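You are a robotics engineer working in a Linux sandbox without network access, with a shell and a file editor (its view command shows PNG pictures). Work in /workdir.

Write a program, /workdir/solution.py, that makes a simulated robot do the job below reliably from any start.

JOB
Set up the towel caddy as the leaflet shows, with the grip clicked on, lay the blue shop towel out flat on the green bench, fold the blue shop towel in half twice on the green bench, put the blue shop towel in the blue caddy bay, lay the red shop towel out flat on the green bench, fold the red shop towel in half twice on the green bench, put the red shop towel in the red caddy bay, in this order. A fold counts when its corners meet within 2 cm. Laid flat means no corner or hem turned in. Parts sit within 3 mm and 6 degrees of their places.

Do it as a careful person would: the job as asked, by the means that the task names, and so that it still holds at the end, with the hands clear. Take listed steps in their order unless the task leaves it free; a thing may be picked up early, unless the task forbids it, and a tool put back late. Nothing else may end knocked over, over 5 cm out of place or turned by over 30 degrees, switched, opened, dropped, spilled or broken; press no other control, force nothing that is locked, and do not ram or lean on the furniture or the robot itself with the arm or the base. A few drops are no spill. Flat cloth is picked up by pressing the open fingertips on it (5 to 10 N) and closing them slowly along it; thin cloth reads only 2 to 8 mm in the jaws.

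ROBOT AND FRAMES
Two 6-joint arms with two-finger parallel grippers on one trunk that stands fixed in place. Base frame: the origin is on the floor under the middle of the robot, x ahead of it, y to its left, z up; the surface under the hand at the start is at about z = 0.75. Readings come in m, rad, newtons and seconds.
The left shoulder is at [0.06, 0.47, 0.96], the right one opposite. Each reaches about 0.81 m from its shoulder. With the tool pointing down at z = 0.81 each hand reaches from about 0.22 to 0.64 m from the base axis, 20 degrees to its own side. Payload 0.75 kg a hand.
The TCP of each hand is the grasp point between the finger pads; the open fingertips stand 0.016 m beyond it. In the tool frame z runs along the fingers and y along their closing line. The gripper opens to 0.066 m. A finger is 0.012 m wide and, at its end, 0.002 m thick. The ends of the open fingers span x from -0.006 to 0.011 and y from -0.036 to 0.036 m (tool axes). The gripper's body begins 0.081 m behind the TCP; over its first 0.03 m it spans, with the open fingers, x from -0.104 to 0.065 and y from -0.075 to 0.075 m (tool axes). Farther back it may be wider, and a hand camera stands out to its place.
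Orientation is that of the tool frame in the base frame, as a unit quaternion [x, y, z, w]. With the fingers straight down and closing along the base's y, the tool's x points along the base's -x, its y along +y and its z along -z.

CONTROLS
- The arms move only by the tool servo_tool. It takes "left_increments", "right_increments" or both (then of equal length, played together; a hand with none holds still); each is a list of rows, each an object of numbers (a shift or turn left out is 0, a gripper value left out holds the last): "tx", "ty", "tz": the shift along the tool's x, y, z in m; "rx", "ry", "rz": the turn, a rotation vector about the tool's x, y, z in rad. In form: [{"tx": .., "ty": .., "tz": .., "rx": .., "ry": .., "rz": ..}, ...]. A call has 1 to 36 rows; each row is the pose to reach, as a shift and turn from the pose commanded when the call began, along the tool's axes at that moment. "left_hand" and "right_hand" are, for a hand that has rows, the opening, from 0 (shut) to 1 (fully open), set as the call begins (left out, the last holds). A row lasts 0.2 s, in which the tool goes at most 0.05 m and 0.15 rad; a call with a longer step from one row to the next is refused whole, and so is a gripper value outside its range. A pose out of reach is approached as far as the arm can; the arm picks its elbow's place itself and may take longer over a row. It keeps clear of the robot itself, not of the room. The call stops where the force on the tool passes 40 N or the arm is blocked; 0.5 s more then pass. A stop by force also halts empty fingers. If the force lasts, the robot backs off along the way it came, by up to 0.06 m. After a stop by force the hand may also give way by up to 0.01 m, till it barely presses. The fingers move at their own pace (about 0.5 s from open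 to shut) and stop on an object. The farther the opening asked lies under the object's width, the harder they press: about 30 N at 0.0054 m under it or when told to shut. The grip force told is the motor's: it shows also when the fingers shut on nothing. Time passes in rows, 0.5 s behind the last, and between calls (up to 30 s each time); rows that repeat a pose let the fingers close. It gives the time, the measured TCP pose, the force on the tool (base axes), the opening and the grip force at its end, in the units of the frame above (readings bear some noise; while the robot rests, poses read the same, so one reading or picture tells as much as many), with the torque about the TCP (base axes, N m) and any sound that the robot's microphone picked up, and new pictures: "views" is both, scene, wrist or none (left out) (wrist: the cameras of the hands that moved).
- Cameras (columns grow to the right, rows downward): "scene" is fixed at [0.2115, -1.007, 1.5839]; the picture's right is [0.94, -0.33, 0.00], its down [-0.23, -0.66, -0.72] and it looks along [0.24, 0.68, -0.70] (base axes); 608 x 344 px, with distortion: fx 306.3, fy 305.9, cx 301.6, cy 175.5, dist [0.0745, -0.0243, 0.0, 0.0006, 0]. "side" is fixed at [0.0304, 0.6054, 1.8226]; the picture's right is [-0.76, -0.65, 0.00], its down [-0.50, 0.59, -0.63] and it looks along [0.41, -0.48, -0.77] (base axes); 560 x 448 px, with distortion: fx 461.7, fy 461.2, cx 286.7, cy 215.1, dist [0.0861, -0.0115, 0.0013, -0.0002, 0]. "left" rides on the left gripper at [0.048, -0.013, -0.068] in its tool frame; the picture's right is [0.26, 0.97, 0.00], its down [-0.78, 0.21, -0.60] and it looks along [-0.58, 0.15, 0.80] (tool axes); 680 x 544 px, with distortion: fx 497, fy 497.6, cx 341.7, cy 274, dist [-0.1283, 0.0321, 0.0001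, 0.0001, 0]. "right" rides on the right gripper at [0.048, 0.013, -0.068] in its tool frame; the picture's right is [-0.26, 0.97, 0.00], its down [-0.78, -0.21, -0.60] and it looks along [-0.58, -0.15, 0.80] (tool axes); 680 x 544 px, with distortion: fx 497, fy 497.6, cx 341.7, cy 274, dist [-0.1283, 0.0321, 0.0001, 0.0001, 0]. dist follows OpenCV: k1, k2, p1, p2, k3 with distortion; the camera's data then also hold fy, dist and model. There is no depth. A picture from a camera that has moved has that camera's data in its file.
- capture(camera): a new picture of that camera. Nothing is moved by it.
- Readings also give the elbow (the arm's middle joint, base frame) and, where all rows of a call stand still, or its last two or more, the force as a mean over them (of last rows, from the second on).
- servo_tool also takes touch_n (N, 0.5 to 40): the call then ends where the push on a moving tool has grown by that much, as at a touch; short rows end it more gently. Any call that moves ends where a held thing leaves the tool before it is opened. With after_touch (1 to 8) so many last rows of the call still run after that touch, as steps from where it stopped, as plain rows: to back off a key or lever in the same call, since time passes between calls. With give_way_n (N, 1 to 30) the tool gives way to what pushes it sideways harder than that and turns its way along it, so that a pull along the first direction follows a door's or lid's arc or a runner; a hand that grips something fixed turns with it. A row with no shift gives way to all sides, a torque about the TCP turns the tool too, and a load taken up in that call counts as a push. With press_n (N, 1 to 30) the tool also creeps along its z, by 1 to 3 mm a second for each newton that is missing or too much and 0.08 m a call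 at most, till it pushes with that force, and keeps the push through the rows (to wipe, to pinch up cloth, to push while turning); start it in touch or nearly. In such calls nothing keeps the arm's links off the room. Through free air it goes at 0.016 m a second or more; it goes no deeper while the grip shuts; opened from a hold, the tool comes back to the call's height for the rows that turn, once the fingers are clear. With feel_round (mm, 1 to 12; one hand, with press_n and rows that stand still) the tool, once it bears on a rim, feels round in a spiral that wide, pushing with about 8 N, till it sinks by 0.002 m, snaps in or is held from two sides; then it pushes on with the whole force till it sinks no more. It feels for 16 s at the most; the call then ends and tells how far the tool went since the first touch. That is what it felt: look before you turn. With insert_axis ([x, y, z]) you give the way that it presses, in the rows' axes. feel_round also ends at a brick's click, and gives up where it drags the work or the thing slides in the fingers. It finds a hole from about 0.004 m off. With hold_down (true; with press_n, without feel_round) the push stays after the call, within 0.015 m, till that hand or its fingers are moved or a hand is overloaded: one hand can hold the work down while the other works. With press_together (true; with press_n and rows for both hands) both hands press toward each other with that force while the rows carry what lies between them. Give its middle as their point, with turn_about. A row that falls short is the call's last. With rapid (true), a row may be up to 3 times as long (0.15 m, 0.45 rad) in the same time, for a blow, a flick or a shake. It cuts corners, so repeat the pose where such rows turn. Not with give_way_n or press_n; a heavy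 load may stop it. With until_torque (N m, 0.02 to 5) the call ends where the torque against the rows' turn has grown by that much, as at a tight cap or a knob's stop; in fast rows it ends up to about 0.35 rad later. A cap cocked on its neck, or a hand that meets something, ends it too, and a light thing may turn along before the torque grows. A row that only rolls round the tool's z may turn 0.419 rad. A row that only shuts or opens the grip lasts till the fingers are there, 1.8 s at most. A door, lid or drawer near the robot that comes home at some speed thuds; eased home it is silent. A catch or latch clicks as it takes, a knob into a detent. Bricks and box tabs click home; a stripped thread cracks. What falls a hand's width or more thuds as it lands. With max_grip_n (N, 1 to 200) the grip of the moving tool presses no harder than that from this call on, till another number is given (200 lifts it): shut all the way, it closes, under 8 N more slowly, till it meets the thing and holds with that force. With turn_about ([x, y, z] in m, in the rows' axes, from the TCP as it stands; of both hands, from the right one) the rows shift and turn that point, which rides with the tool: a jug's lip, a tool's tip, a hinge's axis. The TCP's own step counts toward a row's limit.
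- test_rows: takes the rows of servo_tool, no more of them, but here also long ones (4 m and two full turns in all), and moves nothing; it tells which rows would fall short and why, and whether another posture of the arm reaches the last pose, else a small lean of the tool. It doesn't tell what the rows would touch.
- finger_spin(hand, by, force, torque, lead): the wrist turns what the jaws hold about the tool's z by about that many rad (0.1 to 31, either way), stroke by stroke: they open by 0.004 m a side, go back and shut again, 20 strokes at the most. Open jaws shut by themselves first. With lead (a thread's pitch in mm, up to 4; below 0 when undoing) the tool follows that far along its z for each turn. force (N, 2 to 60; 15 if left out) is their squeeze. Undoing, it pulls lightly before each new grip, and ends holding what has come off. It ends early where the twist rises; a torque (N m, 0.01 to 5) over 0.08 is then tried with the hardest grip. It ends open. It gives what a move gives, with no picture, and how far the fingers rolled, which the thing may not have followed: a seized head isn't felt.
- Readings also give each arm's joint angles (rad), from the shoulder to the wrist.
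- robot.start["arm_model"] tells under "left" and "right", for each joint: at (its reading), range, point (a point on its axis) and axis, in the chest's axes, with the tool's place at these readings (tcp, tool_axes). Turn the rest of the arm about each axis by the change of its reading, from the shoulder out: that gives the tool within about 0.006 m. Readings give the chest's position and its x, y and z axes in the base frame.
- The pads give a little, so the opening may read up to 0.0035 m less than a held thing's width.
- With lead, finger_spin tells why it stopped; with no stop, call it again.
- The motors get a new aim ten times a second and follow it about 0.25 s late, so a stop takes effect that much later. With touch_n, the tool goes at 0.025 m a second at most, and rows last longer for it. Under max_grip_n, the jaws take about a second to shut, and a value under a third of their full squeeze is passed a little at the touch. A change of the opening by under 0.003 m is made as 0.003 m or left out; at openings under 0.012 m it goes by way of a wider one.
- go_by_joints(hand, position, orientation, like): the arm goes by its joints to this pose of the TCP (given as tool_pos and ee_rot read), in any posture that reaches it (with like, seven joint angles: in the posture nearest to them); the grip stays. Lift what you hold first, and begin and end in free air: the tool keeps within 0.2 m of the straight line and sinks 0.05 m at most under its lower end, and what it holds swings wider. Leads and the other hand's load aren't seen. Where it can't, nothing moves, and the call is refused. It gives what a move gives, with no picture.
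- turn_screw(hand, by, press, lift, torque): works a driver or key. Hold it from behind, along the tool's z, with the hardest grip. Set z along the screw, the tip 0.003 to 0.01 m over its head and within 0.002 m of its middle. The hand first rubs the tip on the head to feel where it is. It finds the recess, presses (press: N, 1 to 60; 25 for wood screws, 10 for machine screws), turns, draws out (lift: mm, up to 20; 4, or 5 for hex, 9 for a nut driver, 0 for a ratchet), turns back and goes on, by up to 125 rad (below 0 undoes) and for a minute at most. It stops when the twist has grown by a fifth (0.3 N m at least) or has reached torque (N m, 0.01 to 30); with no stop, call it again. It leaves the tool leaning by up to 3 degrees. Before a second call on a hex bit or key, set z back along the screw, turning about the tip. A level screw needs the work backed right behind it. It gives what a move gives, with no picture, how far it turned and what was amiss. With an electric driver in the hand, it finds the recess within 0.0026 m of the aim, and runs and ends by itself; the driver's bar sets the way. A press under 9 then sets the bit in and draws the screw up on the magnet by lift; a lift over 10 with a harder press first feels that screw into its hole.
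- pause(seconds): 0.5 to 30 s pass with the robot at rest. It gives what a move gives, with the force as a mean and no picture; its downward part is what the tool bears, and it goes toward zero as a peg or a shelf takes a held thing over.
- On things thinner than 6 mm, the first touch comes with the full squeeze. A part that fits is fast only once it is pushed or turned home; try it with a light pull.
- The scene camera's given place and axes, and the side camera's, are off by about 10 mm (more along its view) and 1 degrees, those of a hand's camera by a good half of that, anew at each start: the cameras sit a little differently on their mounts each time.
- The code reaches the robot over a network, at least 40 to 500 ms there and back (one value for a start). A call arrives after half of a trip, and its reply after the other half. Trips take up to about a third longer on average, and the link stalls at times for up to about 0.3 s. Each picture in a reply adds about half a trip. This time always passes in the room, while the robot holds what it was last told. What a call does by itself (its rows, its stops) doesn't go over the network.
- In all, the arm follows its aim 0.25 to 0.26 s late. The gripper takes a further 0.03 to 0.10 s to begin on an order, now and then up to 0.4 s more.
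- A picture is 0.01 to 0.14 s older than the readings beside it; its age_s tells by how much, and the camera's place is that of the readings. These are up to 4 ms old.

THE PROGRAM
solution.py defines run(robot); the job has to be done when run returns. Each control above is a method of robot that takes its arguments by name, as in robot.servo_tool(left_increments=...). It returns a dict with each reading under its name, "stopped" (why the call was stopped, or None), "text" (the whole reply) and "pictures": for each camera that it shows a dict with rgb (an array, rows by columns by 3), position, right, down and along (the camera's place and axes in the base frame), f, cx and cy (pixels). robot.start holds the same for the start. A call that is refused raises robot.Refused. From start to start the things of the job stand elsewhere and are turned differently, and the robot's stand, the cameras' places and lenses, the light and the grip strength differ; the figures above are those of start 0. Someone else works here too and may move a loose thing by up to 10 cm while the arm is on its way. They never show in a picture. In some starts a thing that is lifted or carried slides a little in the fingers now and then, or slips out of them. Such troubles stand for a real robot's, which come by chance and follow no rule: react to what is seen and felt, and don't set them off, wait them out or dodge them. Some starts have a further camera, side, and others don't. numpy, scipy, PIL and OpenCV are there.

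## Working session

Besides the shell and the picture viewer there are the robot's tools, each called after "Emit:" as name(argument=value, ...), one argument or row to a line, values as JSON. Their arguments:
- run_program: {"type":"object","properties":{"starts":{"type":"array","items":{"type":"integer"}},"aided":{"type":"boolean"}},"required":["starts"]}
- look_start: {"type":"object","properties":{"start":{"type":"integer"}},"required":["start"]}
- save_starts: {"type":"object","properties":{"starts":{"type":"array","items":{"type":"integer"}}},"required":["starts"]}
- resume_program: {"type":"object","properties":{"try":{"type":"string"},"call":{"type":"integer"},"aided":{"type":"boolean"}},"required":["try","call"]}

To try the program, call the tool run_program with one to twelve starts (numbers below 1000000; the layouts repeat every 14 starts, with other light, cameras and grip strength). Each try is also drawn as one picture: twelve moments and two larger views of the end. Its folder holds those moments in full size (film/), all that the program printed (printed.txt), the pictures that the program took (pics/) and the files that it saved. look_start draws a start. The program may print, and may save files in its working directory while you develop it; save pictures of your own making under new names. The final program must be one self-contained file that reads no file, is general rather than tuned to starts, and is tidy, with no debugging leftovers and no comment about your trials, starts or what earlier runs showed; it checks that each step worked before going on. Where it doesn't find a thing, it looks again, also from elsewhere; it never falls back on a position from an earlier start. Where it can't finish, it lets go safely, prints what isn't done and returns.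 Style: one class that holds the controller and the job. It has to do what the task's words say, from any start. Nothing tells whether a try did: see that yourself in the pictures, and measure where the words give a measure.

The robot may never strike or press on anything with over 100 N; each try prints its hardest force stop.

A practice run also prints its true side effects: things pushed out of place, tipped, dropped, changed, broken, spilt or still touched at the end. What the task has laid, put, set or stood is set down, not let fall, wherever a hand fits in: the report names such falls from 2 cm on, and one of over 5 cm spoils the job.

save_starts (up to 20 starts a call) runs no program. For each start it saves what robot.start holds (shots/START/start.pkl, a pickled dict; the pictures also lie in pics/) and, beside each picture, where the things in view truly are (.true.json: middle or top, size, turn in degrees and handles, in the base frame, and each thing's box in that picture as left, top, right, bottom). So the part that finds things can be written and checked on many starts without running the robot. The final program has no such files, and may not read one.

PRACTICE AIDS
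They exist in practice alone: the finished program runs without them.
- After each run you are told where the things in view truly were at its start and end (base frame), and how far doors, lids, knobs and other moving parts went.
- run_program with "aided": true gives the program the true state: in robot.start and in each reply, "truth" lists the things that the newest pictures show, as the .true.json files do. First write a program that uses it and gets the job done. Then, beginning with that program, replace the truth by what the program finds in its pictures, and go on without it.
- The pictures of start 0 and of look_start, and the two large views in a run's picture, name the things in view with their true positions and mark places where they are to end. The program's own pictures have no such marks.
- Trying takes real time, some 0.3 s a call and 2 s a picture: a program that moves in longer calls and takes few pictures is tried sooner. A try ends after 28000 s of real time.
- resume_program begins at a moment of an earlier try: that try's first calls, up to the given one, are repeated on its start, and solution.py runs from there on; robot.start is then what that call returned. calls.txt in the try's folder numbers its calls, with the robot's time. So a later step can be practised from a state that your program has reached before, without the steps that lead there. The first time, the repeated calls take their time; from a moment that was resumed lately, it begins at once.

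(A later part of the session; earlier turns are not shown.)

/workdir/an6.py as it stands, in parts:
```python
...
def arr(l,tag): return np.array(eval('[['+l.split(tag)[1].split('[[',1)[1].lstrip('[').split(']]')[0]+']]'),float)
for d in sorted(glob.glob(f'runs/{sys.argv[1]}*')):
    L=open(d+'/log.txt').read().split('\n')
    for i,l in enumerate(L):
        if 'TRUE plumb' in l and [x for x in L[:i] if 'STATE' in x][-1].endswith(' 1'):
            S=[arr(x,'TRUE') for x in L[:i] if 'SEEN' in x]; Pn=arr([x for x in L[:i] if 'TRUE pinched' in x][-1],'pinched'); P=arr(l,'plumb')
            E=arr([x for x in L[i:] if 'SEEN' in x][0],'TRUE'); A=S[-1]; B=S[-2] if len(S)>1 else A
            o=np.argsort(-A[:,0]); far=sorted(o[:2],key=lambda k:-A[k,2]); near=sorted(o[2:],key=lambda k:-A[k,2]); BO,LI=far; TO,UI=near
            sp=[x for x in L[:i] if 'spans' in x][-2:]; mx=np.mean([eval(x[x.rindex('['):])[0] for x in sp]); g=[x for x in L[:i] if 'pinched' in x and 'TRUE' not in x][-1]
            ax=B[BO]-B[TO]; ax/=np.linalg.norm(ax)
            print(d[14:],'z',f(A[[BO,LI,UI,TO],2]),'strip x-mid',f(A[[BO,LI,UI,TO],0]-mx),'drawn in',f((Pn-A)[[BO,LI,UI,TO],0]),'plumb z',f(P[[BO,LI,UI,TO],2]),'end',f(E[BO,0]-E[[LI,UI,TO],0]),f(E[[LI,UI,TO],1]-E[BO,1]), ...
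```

Emit:
run_program(
  starts=[113,114,115,116,117,118,119,120,121,122,123,124],
  aided=true,
)

```text
start 113: the program ran to its end; ended at 515 s after 321 calls; force stops 0; side effects: none; picture: runs/066_start113/film.png
truly, at the start (base frame, m): towel caddy middle [0.417, -0.382, 0.772], turned -82.0 degrees; caddy divider middle [0.605, -0.355, 0.792], turned -82.0 degrees; blue name clip middle [0.28, -0.401, 0.776], turned -82.0 degrees; red name clip middle [0.375, -0.388, 0.776], turned -82.0 degrees; divider grip middle [0.466, -0.375, 0.769], turned -82.0 degrees; blue shop towel middle [0.297, 0.231, 0.768], its own corners [[0.32, 0.31, 0.751], [0.263, 0.245, 0.751], [0.245, 0.111, 0.751], [0.38, 0.222, 0.751]], 24% lying open; green bench top [0.52, -0.05, 0.75], turned -90.0 degrees; blue caddy bay top [0.318, -0.396, 0.756], turned -82.0 degrees; red shop towel middle [0.499, 0.257, 0.767], its own corners [[0.396, 0.22, 0.752], [0.456, 0.223, 0.751], [0.594, 0.3, 0.751], [0.478, 0.359, 0.751]], 28% lying open; red caddy bay top [0.51, -0.369, 0.756], turned -82.0 degrees; towel caddy leaflet middle [0.759, -0.38, 0.883], turned -90.0 degrees; mug middle [0.39, -0.77, 0.972], turned -120.0 degrees; mug middle [0.57, -0.75, 0.972], turned -160.0 degrees
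truly, at the end (base frame, m): towel caddy middle [0.417, -0.382, 0.772], turned -82.0 degrees; caddy divider middle [0.605, -0.355, 0.792], turned -82.0 degrees; blue name clip middle [0.28, -0.401, 0.776], turned -82.0 degrees; red name clip middle [0.375, -0.388, 0.776], turned -82.0 degrees; divider grip middle [0.466, -0.375, 0.769], turned -82.0 degrees; blue shop towel middle [0.477, -0.003, 0.755], its own corners [[0.402, -0.059, 0.755], [0.398, -0.053, 0.754], [0.423, -0.078, 0.762], [0.408, -0.064, 0.754]], 27% lying open; green bench top [0.52, -0.05, 0.75], turned -90.0 degrees; blue caddy bay top [0.318, -0.396, 0.756], turned -82.0 degrees; red shop towel middle [0.499, 0.257, 0.767], its own corners [[0.396, 0.22, 0.752], [0.456, 0.223, 0.751], [0.594, 0.3, 0.751], [0.478, 0.359, 0.751]], 28% lying open; red caddy bay top [0.51, -0.369, 0.756], turned -82.0 degrees; mug middle [0.39, -0.77, 0.972], turned -120.0 degrees; mug middle [0.57, -0.75, 0.972], turned -160.0 degrees

start 114: the program ran to its end; ended at 484 s after 319 calls; force stops 1, the hardest at 40 N; side effects: none; picture: runs/066_start114/film.png
truly, at the start (base frame, m): towel caddy middle [0.427, -0.388, 0.772], turned -96.0 degrees; caddy divider middle [0.616, -0.408, 0.792], turned -96.0 degrees; blue name clip middle [0.29, -0.374, 0.776], turned -96.0 degrees; red name clip middle [0.385, -0.384, 0.776], turned -96.0 degrees; divider grip middle [0.477, -0.393, 0.769], turned -96.0 degrees; blue shop towel middle [0.297, 0.231, 0.768], its own corners [[0.32, 0.31, 0.751], [0.263, 0.245, 0.751], [0.245, 0.111, 0.751], [0.38, 0.222, 0.751]], 24% lying open; green bench top [0.52, -0.05, 0.75], turned -90.0 degrees; blue caddy bay top [0.328, -0.378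, 0.756], turned -96.0 degrees; red shop towel middle [0.499, 0.257, 0.767], its own corners [[0.396, 0.22, 0.752], [0.456, 0.223, 0.751], [0.594, 0.3, 0.751], [0.478, 0.359, 0.751]], 28% lying open; red caddy bay top [0.52, -0.398, 0.756], turned -96.0 degrees
truly, at the end (base frame, m): towel caddy middle [0.427, -0.388, 0.772], turned -96.0 degrees; caddy divider middle [0.616, -0.408, 0.792], turned -96.0 degrees; blue name clip middle [0.29, -0.374, 0.776], turned -96.0 degrees; red name clip middle [0.385, -0.384, 0.776], turned -96.0 degrees; divider grip middle [0.477, -0.393, 0.769], turned -96.0 degrees; blue shop towel middle [0.484, -0.013, 0.755], its own corners [[0.403, -0.063, 0.752], [0.418, -0.074, 0.755], [0.422, -0.084, 0.761], [0.423, -0.077, 0.755]], 27% lying open; green bench top [0.52, -0.05, 0.75], turned -90.0 degrees; blue caddy bay top [0.328, -0.378, 0.756], turned -96.0 degrees; red shop towel middle [0.499, 0.257, 0.767], its own corners [[0.396, 0.22, 0.752], [0.456, 0.223, 0.751], [0.594, 0.3, 0.751], [0.478, 0.359, 0.751]], 28% lying open; red caddy bay top [0.52, -0.398, 0.756], turned -96.0 degrees; mug middle [0.39, -0.77, 0.972], turned -120.0 degrees; mug middle [0.57, -0.75, 0.972], turned -160.0 degrees

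start 115: the program ran to its end; ended at 538 s after 318 calls; force stops 1, the hardest at 40 N; side effects: none; picture: runs/066_start115/film.png
truly, at the start (base frame, m): towel caddy middle [0.408, -0.375, 0.772], turned -90.0 degrees; caddy divider middle [0.598, -0.376, 0.792], turned -90.0 degrees; blue name clip middle [0.27, -0.373, 0.776], turned -90.0 degrees; red name clip middle [0.366, -0.374, 0.776], turned -90.0 degrees; divider grip middle [0.458, -0.375, 0.769], turned -90.0 degrees; blue shop towel middle [0.296, 0.231, 0.768], its own corners [[0.32, 0.31, 0.751], [0.263, 0.245, 0.751], [0.245, 0.111, 0.751], [0.38, 0.222, 0.751]], 24% lying open; green bench top [0.52, -0.05, 0.75], turned -90.0 degrees; blue caddy bay top [0.308, -0.374, 0.756], turned -90.0 degrees; red shop towel middle [0.499, 0.257, 0.767], its own corners [[0.396, 0.221, 0.752], [0.456, 0.223, 0.751], [0.594, 0.3, 0.751], [0.478, 0.359, 0.751]], 28% lying open; red caddy bay top [0.502, -0.375, 0.756], turned -90.0 degrees; towel caddy leaflet middle [0.735, -0.35, 0.883], turned -91.0 degrees; mug middle [0.39, -0.77, 0.972], turned -120.0 degrees; mug middle [0.57, -0.75, 0.972], turned -160.0 degrees
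truly, at the end (base frame, m): towel caddy middle [0.408, -0.375, 0.772], turned -90.0 degrees; caddy divider middle [0.598, -0.376, 0.792], turned -90.0 degrees; blue name clip middle [0.27, -0.373, 0.776], turned -90.0 degrees; red name clip middle [0.366, -0.374, 0.776], turned -90.0 degrees; divider grip middle [0.458, -0.375, 0.769], turned -90.0 degrees; blue shop towel middle [0.478, -0.027, 0.756], its own corners [[0.41, -0.084, 0.754], [0.42, -0.101, 0.751], [0.431, -0.107, 0.752], [0.415, -0.084, 0.751]], 27% lying open; green bench top [0.52, -0.05, 0.75], turned -90.0 degrees; blue caddy bay top [0.308, -0.374, 0.756], turned -90.0 degrees; red shop towel middle [0.499, 0.257, 0.767], its own corners [[0.396, 0.221, 0.752], [0.456, 0.223, 0.751], [0.594, 0.3, 0.751], [0.478, 0.359, 0.751]], 28% lying open; red caddy bay top [0.502, -0.375, 0.756], turned -90.0 degrees; mug middle [0.39, -0.77, 0.972], turned -120.0 degrees; mug middle [0.57, -0.75, 0.972], turned -160.0 degrees
FAILED see log

start 116: the program ran to its end; ended at 585 s after 370 calls; force stops 1, the hardest at 40 N; side effects: none; picture: runs/066_start116/film.png
truly, at the start (base frame, m): towel caddy middle [0.429, -0.403, 0.772], turned -94.0 degrees; caddy divider middle [0.618, -0.418, 0.792], turned -94.0 degrees; blue name clip middle [0.291, -0.393, 0.776], turned -94.0 degrees; red name clip middle [0.387, -0.4, 0.776], turned -94.0 degrees; divider grip middle [0.479, -0.407, 0.769], turned -94.0 degrees; blue shop towel middle [0.297, 0.231, 0.768], its own corners [[0.32, 0.31, 0.751], [0.263, 0.245, 0.751], [0.245, 0.111, 0.751], [0.38, 0.222, 0.751]], 24% lying open; green bench top [0.52, -0.05, 0.75], turned -90.0 degrees; blue caddy bay top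 [0.329, -0.396, 0.756], turned -94.0 degrees; red shop towel middle [0.499, 0.257, 0.767], its own corners [[0.396, 0.22, 0.752], [0.456, 0.223, 0.751], [0.594, 0.3, 0.751], [0.478, 0.359, 0.751]], 28% lying open; red caddy bay top [0.522, -0.411, 0.756], turned -94.0 degrees; towel caddy leaflet middle [0.759, -0.38, 0.883], turned -90.0 degrees
truly, at the end (base frame, m): towel caddy middle [0.429, -0.403, 0.772], turned -94.0 degrees; caddy divider middle [0.618, -0.418, 0.792], turned -94.0 degrees; blue name clip middle [0.291, -0.393, 0.776], turned -94.0 degrees; red name clip middle [0.387, -0.4, 0.776], turned -94.0 degrees; divider grip middle [0.479, -0.407, 0.769], turned -94.0 degrees; blue shop towel middle [0.467, -0.011, 0.755], its own corners [[0.395, -0.072, 0.752], [0.39, -0.059, 0.754], [0.402, -0.07, 0.763], [0.405, -0.079, 0.754]], 26% lying open; green bench top [0.52, -0.05, 0.75], turned -90.0 degrees; blue caddy bay top [0.329, -0.396, 0.756], turned -94.0 degrees; red shop towel middle [0.499, 0.257, 0.767], its own corners [[0.396, 0.22, 0.752], [0.456, 0.223, 0.751], [0.594, 0.3, 0.751], [0.478, 0.359, 0.751]], 28% lying open; red caddy bay top [0.522, -0.411, 0.756], turned -94.0 degrees; mug middle [0.39, -0.77, 0.972], turned -120.0 degrees; mug middle [0.57, -0.75, 0.972], turned -160.0 degrees

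start 117: the program ran to its end; ended at 483 s after 314 calls; force stops 0; side effects: none; picture: runs/066_start117/film.png
truly, at the start (base frame, m): towel caddy middle [0.402, -0.376, 0.772], turned -94.0 degrees; caddy divider middle [0.591, -0.388, 0.792], turned -94.0 degrees; blue name clip middle [0.264, -0.368, 0.776], turned -94.0 degrees; red name clip middle [0.36, -0.374, 0.776], turned -94.0 degrees; divider grip middle [0.452, -0.38, 0.769], turned -94.0 degrees; blue shop towel middle [0.297, 0.231, 0.768], its own corners [[0.32, 0.31, 0.751], [0.263, 0.245, 0.751], [0.245, 0.111, 0.751], [0.38, 0.222, 0.751]], 24% lying open; green bench top [0.52, -0.05, 0.75], turned -90.0 degrees; blue caddy bay top [0.302, -0.37, 0.756], turned -94.0 degrees; red shop towel middle [0.499, 0.257, 0.767], its own corners [[0.396, 0.22, 0.752], [0.456, 0.223, 0.751], [0.594, 0.3, 0.751], [0.478, 0.359, 0.751]], 28% lying open; red caddy bay top [0.495, -0.382, 0.756], turned -94.0 degrees; towel caddy leaflet middle [0.759, -0.38, 0.883], turned -90.0 degrees; mug middle [0.39, -0.77, 0.972], turned -120.0 degrees; mug middle [0.57, -0.75, 0.972], turned -160.0 degrees
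truly, at the end (base frame, m): towel caddy middle [0.402, -0.376, 0.772], turned -94.0 degrees; caddy divider middle [0.591, -0.388, 0.792], turned -94.0 degrees; blue name clip middle [0.264, -0.368, 0.776], turned -94.0 degrees; red name clip middle [0.36, -0.374, 0.776], turned -94.0 degrees; divider grip middle [0.452, -0.38, 0.769], turned -94.0 degrees; blue shop towel middle [0.482, -0.016, 0.757], its own corners [[0.413, -0.082, 0.752], [0.414, -0.07, 0.754], [0.415, -0.074, 0.761], [0.422, -0.081, 0.751]], 25% lying open; green bench top [0.52, -0.05, 0.75], turned -90.0 degrees; blue caddy bay top [0.302, -0.37, 0.756], turned -94.0 degrees; red shop towel middle [0.499, 0.257, 0.767], its own corners [[0.396, 0.22, 0.752], [0.456, 0.223, 0.751], [0.594, 0.3, 0.751], [0.478, 0.359, 0.751]], 28% lying open; red caddy bay top [0.495, -0.382, 0.756], turned -94.0 degrees; mug middle [0.39, -0.77, 0.972], turned -120.0 degrees; mug middle [0.57, -0.75, 0.972], turned -160.0 degrees

start 118: the program ran to its end; ended at 507 s after 322 calls; force stops 1, the hardest at 40 N; side effects: none; picture: runs/066_start118/film.png
truly, at the start (base frame, m): towel caddy middle [0.406, -0.4, 0.772], turned -89.0 degrees; caddy divider middle [0.596, -0.398, 0.792], turned -89.0 degrees; blue name clip middle [0.268, -0.401, 0.776], turned -89.0 degrees; red name clip middle [0.364, -0.4, 0.776], turned -89.0 degrees; divider grip middle [0.456, -0.399, 0.769], turned -89.0 degrees; blue shop towel middle [0.297, 0.231, 0.768], its own corners [[0.32, 0.31, 0.751], [0.263, 0.245, 0.751], [0.245, 0.111, 0.751], [0.38, 0.222, 0.751]], 24% lying open; green bench top [0.52, -0.05, 0.75], turned -90.0 degrees; blue caddy bay top [0.306, -0.401,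 0.756], turned -89.0 degrees; red shop towel middle [0.499, 0.257, 0.767], its own corners [[0.396, 0.22, 0.752], [0.456, 0.223, 0.751], [0.594, 0.3, 0.751], [0.478, 0.359, 0.751]], 28% lying open; red caddy bay top [0.5, -0.399, 0.756], turned -89.0 degrees
truly, at the end (base frame, m): towel caddy middle [0.406, -0.4, 0.772], turned -89.0 degrees; caddy divider middle [0.596, -0.398, 0.792], turned -89.0 degrees; blue name clip middle [0.268, -0.401, 0.776], turned -89.0 degrees; red name clip middle [0.364, -0.4, 0.776], turned -89.0 degrees; divider grip middle [0.456, -0.399, 0.769], turned -89.0 degrees; blue shop towel middle [0.481, -0.022, 0.756], its own corners [[0.414, -0.087, 0.76], [0.426, -0.093, 0.753], [0.438, -0.1, 0.761], [0.417, -0.086, 0.752]], 26% lying open; green bench top [0.52, -0.05, 0.75], turned -90.0 degrees; blue caddy bay top [0.306, -0.401, 0.756], turned -89.0 degrees; red shop towel middle [0.499, 0.257, 0.767], its own corners [[0.396, 0.22, 0.752], [0.456, 0.223, 0.751], [0.594, 0.3, 0.751], [0.478, 0.359, 0.751]], 28% lying open; red caddy bay top [0.5, -0.399, 0.756], turned -89.0 degrees; mug middle [0.39, -0.77, 0.972], turned -120.0 degrees; mug middle [0.57, -0.75, 0.972], turned -160.0 degrees

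start 119: the program ran to its end; ended at 513 s after 315 calls; force stops 0; side effects: none; picture: runs/066_start119/film.png
truly, at the start (base frame, m): towel caddy middle [0.423, -0.407, 0.772], turned -100.0 degrees; caddy divider middle [0.61, -0.44, 0.792], turned -100.0 degrees; blue name clip middle [0.287, -0.384, 0.776], turned -100.0 degrees; red name clip middle [0.381, -0.4, 0.776], turned -100.0 degrees; divider grip middle [0.472, -0.416, 0.769], turned -100.0 degrees; blue shop towel middle [0.296, 0.231, 0.768], its own corners [[0.32, 0.31, 0.751], [0.263, 0.245, 0.751], [0.245, 0.111, 0.751], [0.38, 0.222, 0.751]], 24% lying open; green bench top [0.52, -0.05, 0.75], turned -90.0 degrees; blue caddy bay top [0.324, -0.391, 0.756], turned -100.0 degrees; red shop towel middle [0.499, 0.257, 0.767], its own corners [[0.396, 0.221, 0.752], [0.456, 0.223, 0.751], [0.594, 0.3, 0.751], [0.478, 0.359, 0.751]], 28% lying open; red caddy bay top [0.515, -0.423, 0.756], turned -100.0 degrees
truly, at the end (base frame, m): towel caddy middle [0.423, -0.407, 0.772], turned -100.0 degrees; caddy divider middle [0.61, -0.44, 0.792], turned -100.0 degrees; blue name clip middle [0.287, -0.384, 0.776], turned -100.0 degrees; red name clip middle [0.381, -0.4, 0.776], turned -100.0 degrees; divider grip middle [0.472, -0.416, 0.769], turned -100.0 degrees; blue shop towel middle [0.495, -0.012, 0.756], its own corners [[0.414, -0.07, 0.751], [0.445, -0.085, 0.753], [0.443, -0.089, 0.758], [0.452, -0.085, 0.752]], 27% lying open; green bench top [0.52, -0.05, 0.75], turned -90.0 degrees; blue caddy bay top [0.324, -0.391, 0.756], turned -100.0 degrees; red shop towel middle [0.499, 0.257, 0.767], its own corners [[0.396, 0.221, 0.752], [0.456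, 0.223, 0.751], [0.594, 0.3, 0.751], [0.478, 0.359, 0.751]], 28% lying open; red caddy bay top [0.515, -0.423, 0.756], turned -100.0 degrees; mug middle [0.39, -0.77, 0.972], turned -120.0 degrees; mug middle [0.57, -0.75, 0.972], turned -160.0 degrees
FAILED see log

start 120: the program ran to its end; ended at 508 s after 324 calls; force stops 0; side effects: none; picture: runs/066_start120/film.png
truly, at the start (base frame, m): towel caddy middle [0.422, -0.39, 0.772], turned -95.0 degrees; caddy divider middle [0.611, -0.407, 0.792], turned -95.0 degrees; blue name clip middle [0.285, -0.377, 0.776], turned -95.0 degrees; red name clip middle [0.38, -0.386, 0.776], turned -95.0 degrees; divider grip middle [0.472, -0.394, 0.769], turned -95.0 degrees; blue shop towel middle [0.297, 0.231, 0.768], its own corners [[0.32, 0.31, 0.751], [0.263, 0.245, 0.751], [0.245, 0.111, 0.751], [0.38, 0.222, 0.751]], 24% lying open; green bench top [0.52, -0.05, 0.75], turned -90.0 degrees; blue caddy bay top [0.322, -0.381, 0.756], turned -95.0 degrees; red shop towel middle [0.499, 0.257, 0.767], its own corners [[0.396, 0.22, 0.752], [0.456, 0.223, 0.751], [0.594, 0.3, 0.751], [0.478, 0.359, 0.751]], 28% lying open; red caddy bay top [0.516, -0.398, 0.756], turned -95.0 degrees
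truly, at the end (base frame, m): towel caddy middle [0.422, -0.39, 0.772], turned -95.0 degrees; caddy divider middle [0.611, -0.407, 0.792], turned -95.0 degrees; blue name clip middle [0.285, -0.377, 0.776], turned -95.0 degrees; red name clip middle [0.38, -0.386, 0.776], turned -95.0 degrees; divider grip middle [0.472, -0.394, 0.769], turned -95.0 degrees; blue shop towel middle [0.491, -0.016, 0.756], its own corners [[0.432, -0.081, 0.758], [0.407, -0.051, 0.751], [0.44, -0.086, 0.755], [0.428, -0.08, 0.757]], 27% lying open; green bench top [0.52, -0.05, 0.75], turned -90.0 degrees; blue caddy bay top [0.322, -0.381, 0.756], turned -95.0 degrees; red shop towel middle [0.499, 0.257, 0.767], its own corners [[0.396, 0.22, 0.752], [0.456, 0.223, 0.751], [0.594, 0.3, 0.751], [0.478, 0.359, 0.751]], 28% lying open; red caddy bay top [0.516, -0.398, 0.756], turned -95.0 degrees; mug middle [0.39, -0.77, 0.972], turned -120.0 degrees; mug middle [0.57, -0.75, 0.972], turned -160.0 degrees

start 121: the program ran to its end; ended at 663 s after 365 calls; force stops 0; side effects: none; picture: runs/066_start121/film.png
truly, at the start (base frame, m): towel caddy middle [0.417, -0.402, 0.772], turned -100.0 degrees; caddy divider middle [0.604, -0.435, 0.792], turned -100.0 degrees; blue name clip middle [0.281, -0.378, 0.776], turned -100.0 degrees; red name clip middle [0.375, -0.395, 0.776], turned -100.0 degrees; divider grip middle [0.466, -0.411, 0.769], turned -100.0 degrees; blue shop towel middle [0.297, 0.231, 0.768], its own corners [[0.32, 0.31, 0.751], [0.263, 0.245, 0.751], [0.245, 0.111, 0.751], [0.38, 0.222, 0.751]], 24% lying open; green bench top [0.52, -0.05, 0.75], turned -90.0 degrees; blue caddy bay top [0.318, -0.385, 0.756], turned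 -100.0 degrees; red shop towel middle [0.499, 0.257, 0.767], its own corners [[0.396, 0.22, 0.752], [0.456, 0.223, 0.751], [0.594, 0.3, 0.751], [0.478, 0.359, 0.751]], 28% lying open; red caddy bay top [0.509, -0.418, 0.756], turned -100.0 degrees; mug middle [0.39, -0.77, 0.972], turned -120.0 degrees; towel caddy leaflet middle [0.756, -0.386, 0.883], turned -90.0 degrees; mug middle [0.57, -0.75, 0.972], turned -160.0 degrees
truly, at the end (base frame, m): towel caddy middle [0.417, -0.402, 0.772], turned -100.0 degrees; caddy divider middle [0.604, -0.435, 0.792], turned -100.0 degrees; blue name clip middle [0.281, -0.378, 0.776], turned -100.0 degrees; red name clip middle [0.375, -0.395, 0.776], turned -100.0 degrees; divider grip middle [0.466, -0.411, 0.769], turned -100.0 degrees; blue shop towel middle [0.484, -0.02, 0.755], its own corners [[0.443, -0.091, 0.757], [0.383, -0.055, 0.751], [0.432, -0.104, 0.756], [0.459, -0.076, 0.751]], 30% lying open; green bench top [0.52, -0.05, 0.75], turned -90.0 degrees; blue caddy bay top [0.318, -0.385, 0.756], turned -100.0 degrees; red shop towel middle [0.499, 0.257, 0.767], its own corners [[0.396, 0.22, 0.752], [0.456, 0.223, 0.751], [0.594, 0.3, 0.751], [0.478, 0.359, 0.751]], 28% lying open; red caddy bay top [0.509, -0.418, 0.756], turned -100.0 degrees; mug middle [0.39, -0.77, 0.972], turned -120.0 degrees; mug middle [0.57, -0.75, 0.972], turned -160.0 degrees
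FAILED see log

start 122: the program ran to its end; ended at 593 s after 372 calls; force stops 0; side effects: none; picture: runs/066_start122/film.png
truly, at the start (base frame, m): towel caddy middle [0.414, -0.405, 0.772], turned -104.0 degrees; caddy divider middle [0.599, -0.45, 0.792], turned -104.0 degrees; blue name clip middle [0.28, -0.373, 0.776], turned -104.0 degrees; red name clip middle [0.374, -0.396, 0.776], turned -104.0 degrees; divider grip middle [0.463, -0.417, 0.769], turned -104.0 degrees; blue shop towel middle [0.297, 0.231, 0.768], its own corners [[0.32, 0.31, 0.751], [0.263, 0.245, 0.751], [0.245, 0.111, 0.751], [0.38, 0.222, 0.751]], 24% lying open; green bench top [0.52, -0.05, 0.75], turned -90.0 degrees; blue caddy bay top [0.317, -0.382, 0.756], turned -104.0 degrees; red shop towel middle [0.499, 0.257, 0.767], its own corners [[0.396, 0.22, 0.752], [0.456, 0.223, 0.751], [0.594, 0.3, 0.751], [0.478, 0.359, 0.751]], 28% lying open; red caddy bay top [0.506, -0.427, 0.756], turned -104.0 degrees; towel caddy leaflet middle [0.759, -0.38, 0.883], turned -90.0 degrees; mug middle [0.57, -0.75, 0.972], turned -160.0 degrees; mug middle [0.39, -0.77, 0.972], turned -120.0 degrees
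truly, at the end (base frame, m): towel caddy middle [0.414, -0.405, 0.772], turned -104.0 degrees; caddy divider middle [0.599, -0.45, 0.792], turned -104.0 degrees; blue name clip middle [0.28, -0.373, 0.776], turned -104.0 degrees; red name clip middle [0.374, -0.396, 0.776], turned -104.0 degrees; divider grip middle [0.463, -0.417, 0.769], turned -104.0 degrees; blue shop towel middle [0.48, -0.014, 0.756], its own corners [[0.41, -0.075, 0.755], [0.409, -0.068, 0.755], [0.415, -0.077, 0.756], [0.415, -0.076, 0.753]], 25% lying open; green bench top [0.52, -0.05, 0.75], turned -90.0 degrees; blue caddy bay top [0.317, -0.382, 0.756], turned -104.0 degrees; red shop towel middle [0.499, 0.257, 0.767], its own corners [[0.396, 0.22, 0.752], [0.456, 0.223, 0.751], [0.594, 0.3, 0.751], [0.478, 0.359, 0.751]], 28% lying open; red caddy bay top [0.506, -0.427, 0.756], turned -104.0 degrees; mug middle [0.39, -0.77, 0.972], turned -120.0 degrees; mug middle [0.57, -0.75, 0.972], turned -160.0 degrees

start 123: the program ran to its end; ended at 514 s after 317 calls; force stops 1, the hardest at 40 N; side effects: none; picture: runs/066_start123/film.png
truly, at the start (base frame, m): towel caddy middle [0.396, -0.402, 0.772], turned -87.0 degrees; caddy divider middle [0.586, -0.394, 0.792], turned -87.0 degrees; blue name clip middle [0.258, -0.408, 0.776], turned -87.0 degrees; red name clip middle [0.354, -0.404, 0.776], turned -87.0 degrees; divider grip middle [0.446, -0.4, 0.769], turned -87.0 degrees; blue shop towel middle [0.297, 0.231, 0.768], its own corners [[0.32, 0.31, 0.751], [0.263, 0.245, 0.751], [0.245, 0.111, 0.751], [0.38, 0.222, 0.751]], 24% lying open; green bench top [0.52, -0.05, 0.75], turned -90.0 degrees; blue caddy bay top [0.296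, -0.406, 0.756], turned -87.0 degrees; red shop towel middle [0.499, 0.257, 0.767], its own corners [[0.396, 0.22, 0.752], [0.456, 0.223, 0.751], [0.594, 0.3, 0.751], [0.478, 0.359, 0.751]], 28% lying open; red caddy bay top [0.49, -0.398, 0.756], turned -87.0 degrees; towel caddy leaflet middle [0.745, -0.37, 0.883], turned -87.0 degrees; mug middle [0.39, -0.77, 0.972], turned -120.0 degrees; mug middle [0.57, -0.75, 0.972], turned -160.0 degrees
truly, at the end (base frame, m): towel caddy middle [0.396, -0.402, 0.772], turned -87.0 degrees; caddy divider middle [0.586, -0.394, 0.792], turned -87.0 degrees; blue name clip middle [0.258, -0.408, 0.776], turned -87.0 degrees; red name clip middle [0.354, -0.404, 0.776], turned -87.0 degrees; divider grip middle [0.446, -0.4, 0.769], turned -87.0 degrees; blue shop towel middle [0.471, -0.019, 0.756], its own corners [[0.427, -0.092, 0.756], [0.388, -0.039, 0.751], [0.42, -0.098, 0.761], [0.432, -0.091, 0.753]], 29% lying open; green bench top [0.52, -0.05, 0.75], turned -90.0 degrees; blue caddy bay top [0.296, -0.406, 0.756], turned -87.0 degrees; red shop towel middle [0.499, 0.257, 0.767], its own corners [[0.396, 0.22, 0.752], [0.456, 0.223, 0.751], [0.594, 0.3, 0.751], [0.478, 0.359, 0.751]], 28% lying open; red caddy bay top [0.49, -0.398, 0.756], turned -87.0 degrees; mug middle [0.39, -0.77, 0.972], turned -120.0 degrees; mug middle [0.57, -0.75, 0.972], turned -160.0 degrees
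FAILED see log

start 124: the program ran to its end; ended at 470 s after 313 calls; force stops 0; side effects: none; picture: runs/066_start124/film.png
truly, at the start (base frame, m): towel caddy middle [0.406, -0.404, 0.772], turned -95.0 degrees; caddy divider middle [0.595, -0.419, 0.792], turned -95.0 degrees; blue name clip middle [0.268, -0.393, 0.776], turned -95.0 degrees; red name clip middle [0.364, -0.401, 0.776], turned -95.0 degrees; divider grip middle [0.456, -0.408, 0.769], turned -95.0 degrees; blue shop towel middle [0.297, 0.231, 0.768], its own corners [[0.32, 0.31, 0.751], [0.263, 0.245, 0.751], [0.245, 0.111, 0.751], [0.38, 0.222, 0.751]], 24% lying open; green bench top [0.52, -0.05, 0.75], turned -90.0 degrees; blue caddy bay top [0.306, -0.396, 0.756], turned -95.0 degrees; red shop towel middle [0.499, 0.257, 0.767], its own corners [[0.396, 0.22, 0.752], [0.456, 0.223, 0.751], [0.594, 0.3, 0.751], [0.478, 0.359, 0.751]], 28% lying open; red caddy bay top [0.499, -0.412, 0.756], turned -95.0 degrees
truly, at the end (base frame, m): towel caddy middle [0.406, -0.404, 0.772], turned -95.0 degrees; caddy divider middle [0.595, -0.419, 0.792], turned -95.0 degrees; blue name clip middle [0.268, -0.393, 0.776], turned -95.0 degrees; red name clip middle [0.364, -0.401, 0.776], turned -95.0 degrees; divider grip middle [0.456, -0.408, 0.769], turned -95.0 degrees; blue shop towel middle [0.476, -0.011, 0.755], its own corners [[0.383, -0.056, 0.751], [0.434, -0.051, 0.754], [0.423, -0.073, 0.768], [0.399, -0.07, 0.76]], 28% lying open; green bench top [0.52, -0.05, 0.75], turned -90.0 degrees; blue caddy bay top [0.306, -0.396, 0.756], turned -95.0 degrees; red shop towel middle [0.499, 0.257, 0.767], its own corners [[0.396, 0.22, 0.752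], [0.456, 0.223, 0.751], [0.594, 0.3, 0.751], [0.478, 0.359, 0.751]], 28% lying open; red caddy bay top [0.499, -0.412, 0.756], turned -95.0 degrees; mug middle [0.39, -0.77, 0.972], turned -120.0 degrees; mug middle [0.57, -0.75, 0.972], turned -160.0 degrees
FAILED see log
```

```bash
cd /workdir; grep TRIAL runs/066*/log.txt | sed 's/runs.066_start//; s/.log.txt.*TRIAL//' | sort -k2,3; python3 an6.py 066 | sed 's/strip x-mid//' > /tmp/a; grep -h RECIPE runs/066*/log.txt | awk '{print $NF}' | paste - /tmp/a | sort; grep -l Traceback runs/066*/log.txt
```

```text
114 fast -5 used [12,8,21,26] w [43,38] pitch [0.55, 0.55]
119 fast -5 used [-12,-12,26,25] w [35,38] pitch [0.45, 0.75]
121 fast -5 used [12,11,28,28] w [36,96] pitch [0.55, 0.55]
116 fast 5 used [25,22,15,15] w [35,39] pitch [0.55, 0.55]
123 fast 5 used [23,24,16,16] w [32,43] pitch [0.5, 0.55]
113 narrow -5 used [0,-2,0,13] w [45,63] pitch [0.55, 0.55]
118 narrow -5 used [3,-18,19,19] w [51,72] pitch [0.6, 0.6]
120 narrow -5 used [-19,-19,8,5] w [66,78] pitch [0.55, 0.55]
115 narrow 5 used [16,12,1,1] w [35,37] pitch [0.55, 0.55]
122 narrow 5 used [11,11,-1,-1] w [72,80] pitch [0.55, 0.55]
115 part -5 used [12,12,28,23] w [50,46] pitch [0.55, 0.55]
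122 part -5 used [16,15,23,24] w [56,64] pitch [0.55, 0.55]
117 part 5 used [25,25,13,13] w [50,62] pitch [0.55, 0.55]
124 part 5 used [28,27,18,18] w [36,48] pitch [0.55, 0.55]
117 soft -5 used [16,15,20,25] w [34,59] pitch [0.55, 0.55]
124 soft -5 used [-18,10,25,25] w [36,73] pitch [0.55, 0.55]
114 soft 5 used [28,26,21,21] w [50,48] pitch [0.55, 0.55]
119 soft 5 used [23,21,13,14] w [32,38] pitch [0.55, 0.55]
121 soft 5 used [24,27,14,15] w [36,45] pitch [0.55, 0.55]
116 two -5 used [13,2,23,23] w [55,39] pitch [0.5, 0.55]
123 two -5 used [14,12,24,24] w [47,50] pitch [0.55, 0.55]
113 two 5 used [21,21,13,13] w [36,45] pitch [0.55, 0.6]
118 two 5 used [21,20,27,29] w [36,64] pitch [0.55, 0.55]
120 two 5 used [27,32,19,24] w [39,72] pitch [0.55, 0.55]
fast	117 z [9,1,1,8]  [131,131,-131,-129] drawn in [-16,-15,30,30] plumb z [34,27,27,32] end [9,8,7] [-1,11,7] [1,2,4,11] MAX 14 w [38,43]
fast	124 z [1,1,1,11]  [120,80,-92,-116] drawn in [-11,0,17,24] plumb z [15,4,48,46] end [16,-35,-24] [14,19,-3] [10,1,4,18] MAX 51 w [34,53]
narrow	116 z [3,1,1,4]  [141,135,-107,-127] drawn in [-12,-11,13,21] plumb z [23,13,12,24] end [10,15,3] [7,20,9] [4,2,4,13] MAX 25 w [31,70]
narrow	123 z [3,1,1,6]  [98,68,-108,-110] drawn in [-16,-17,14,15] plumb z [50,55,1,45] end [5,44,12] [-1,52,-7] [3,6,1,11] MAX 68 w [68,79]
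part	113 z [12,1,1,9]  [124,124,-149,-132] drawn in [-26,-29,34,31] plumb z [31,24,23,45] end [6,10,-15] [5,11,-14] [4,5,4,12] MAX 36 w [48,84]
part	118 z [23,4,1,8]  [133,127,-120,-123] drawn in [-22,-15,35,36] plumb z [35,34,49,66] end [3,-9,-21] [-1,-7,-14] [2,10,3,11] MAX 27 w [51,42]
part	120 z [2,1,1,1]  [128,110,-126,-106] drawn in [-38,-29,28,28] plumb z [46,47,24,71] end [-4,21,-12] [-1,29,-6] [7,8,1,5] MAX 48 w [36,51]
soft	115 z [5,1,1,2]  [128,128,-129,-131] drawn in [-19,-19,33,40] plumb z [32,29,39,61] end [5,-5,-16] [0,-17,-23] [1,4,1,2] MAX 31 w [90,48]
soft	122 z [3,1,1,2]  [137,137,-132,-132] drawn in [-25,-24,30,30] plumb z [34,29,30,35] end [5,6,0] [1,8,-1] [3,5,5,6] MAX 11 w [36,60]
two	114 z [3,1,1,8]  [137,140,-126,-126] drawn in [-24,-21,33,39] plumb z [34,16,28,42] end [20,5,1] [14,3,-7] [5,2,5,11] MAX 30 w [36,41]
two	119 z [3,1,1,6]  [132,129,-101,-95] drawn in [-27,-22,30,40] plumb z [44,15,43,58] end [38,7,9] [15,0,-4] [2,1,3,8] MAX 41 w [48,42]
two	121 z [13,1,1,5]  [87,87,-92,-122] drawn in [-31,-33,27,31] plumb z [68,67,16,66] end [16,76,27] [-15,21,-28] [1,7,1,6] MAX 79 w [75,63]
runs/066_start115/log.txt
runs/066_start119/log.txt
runs/066_start121/log.txt
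runs/066_start123/log.txt
runs/066_start124/log.txt
```

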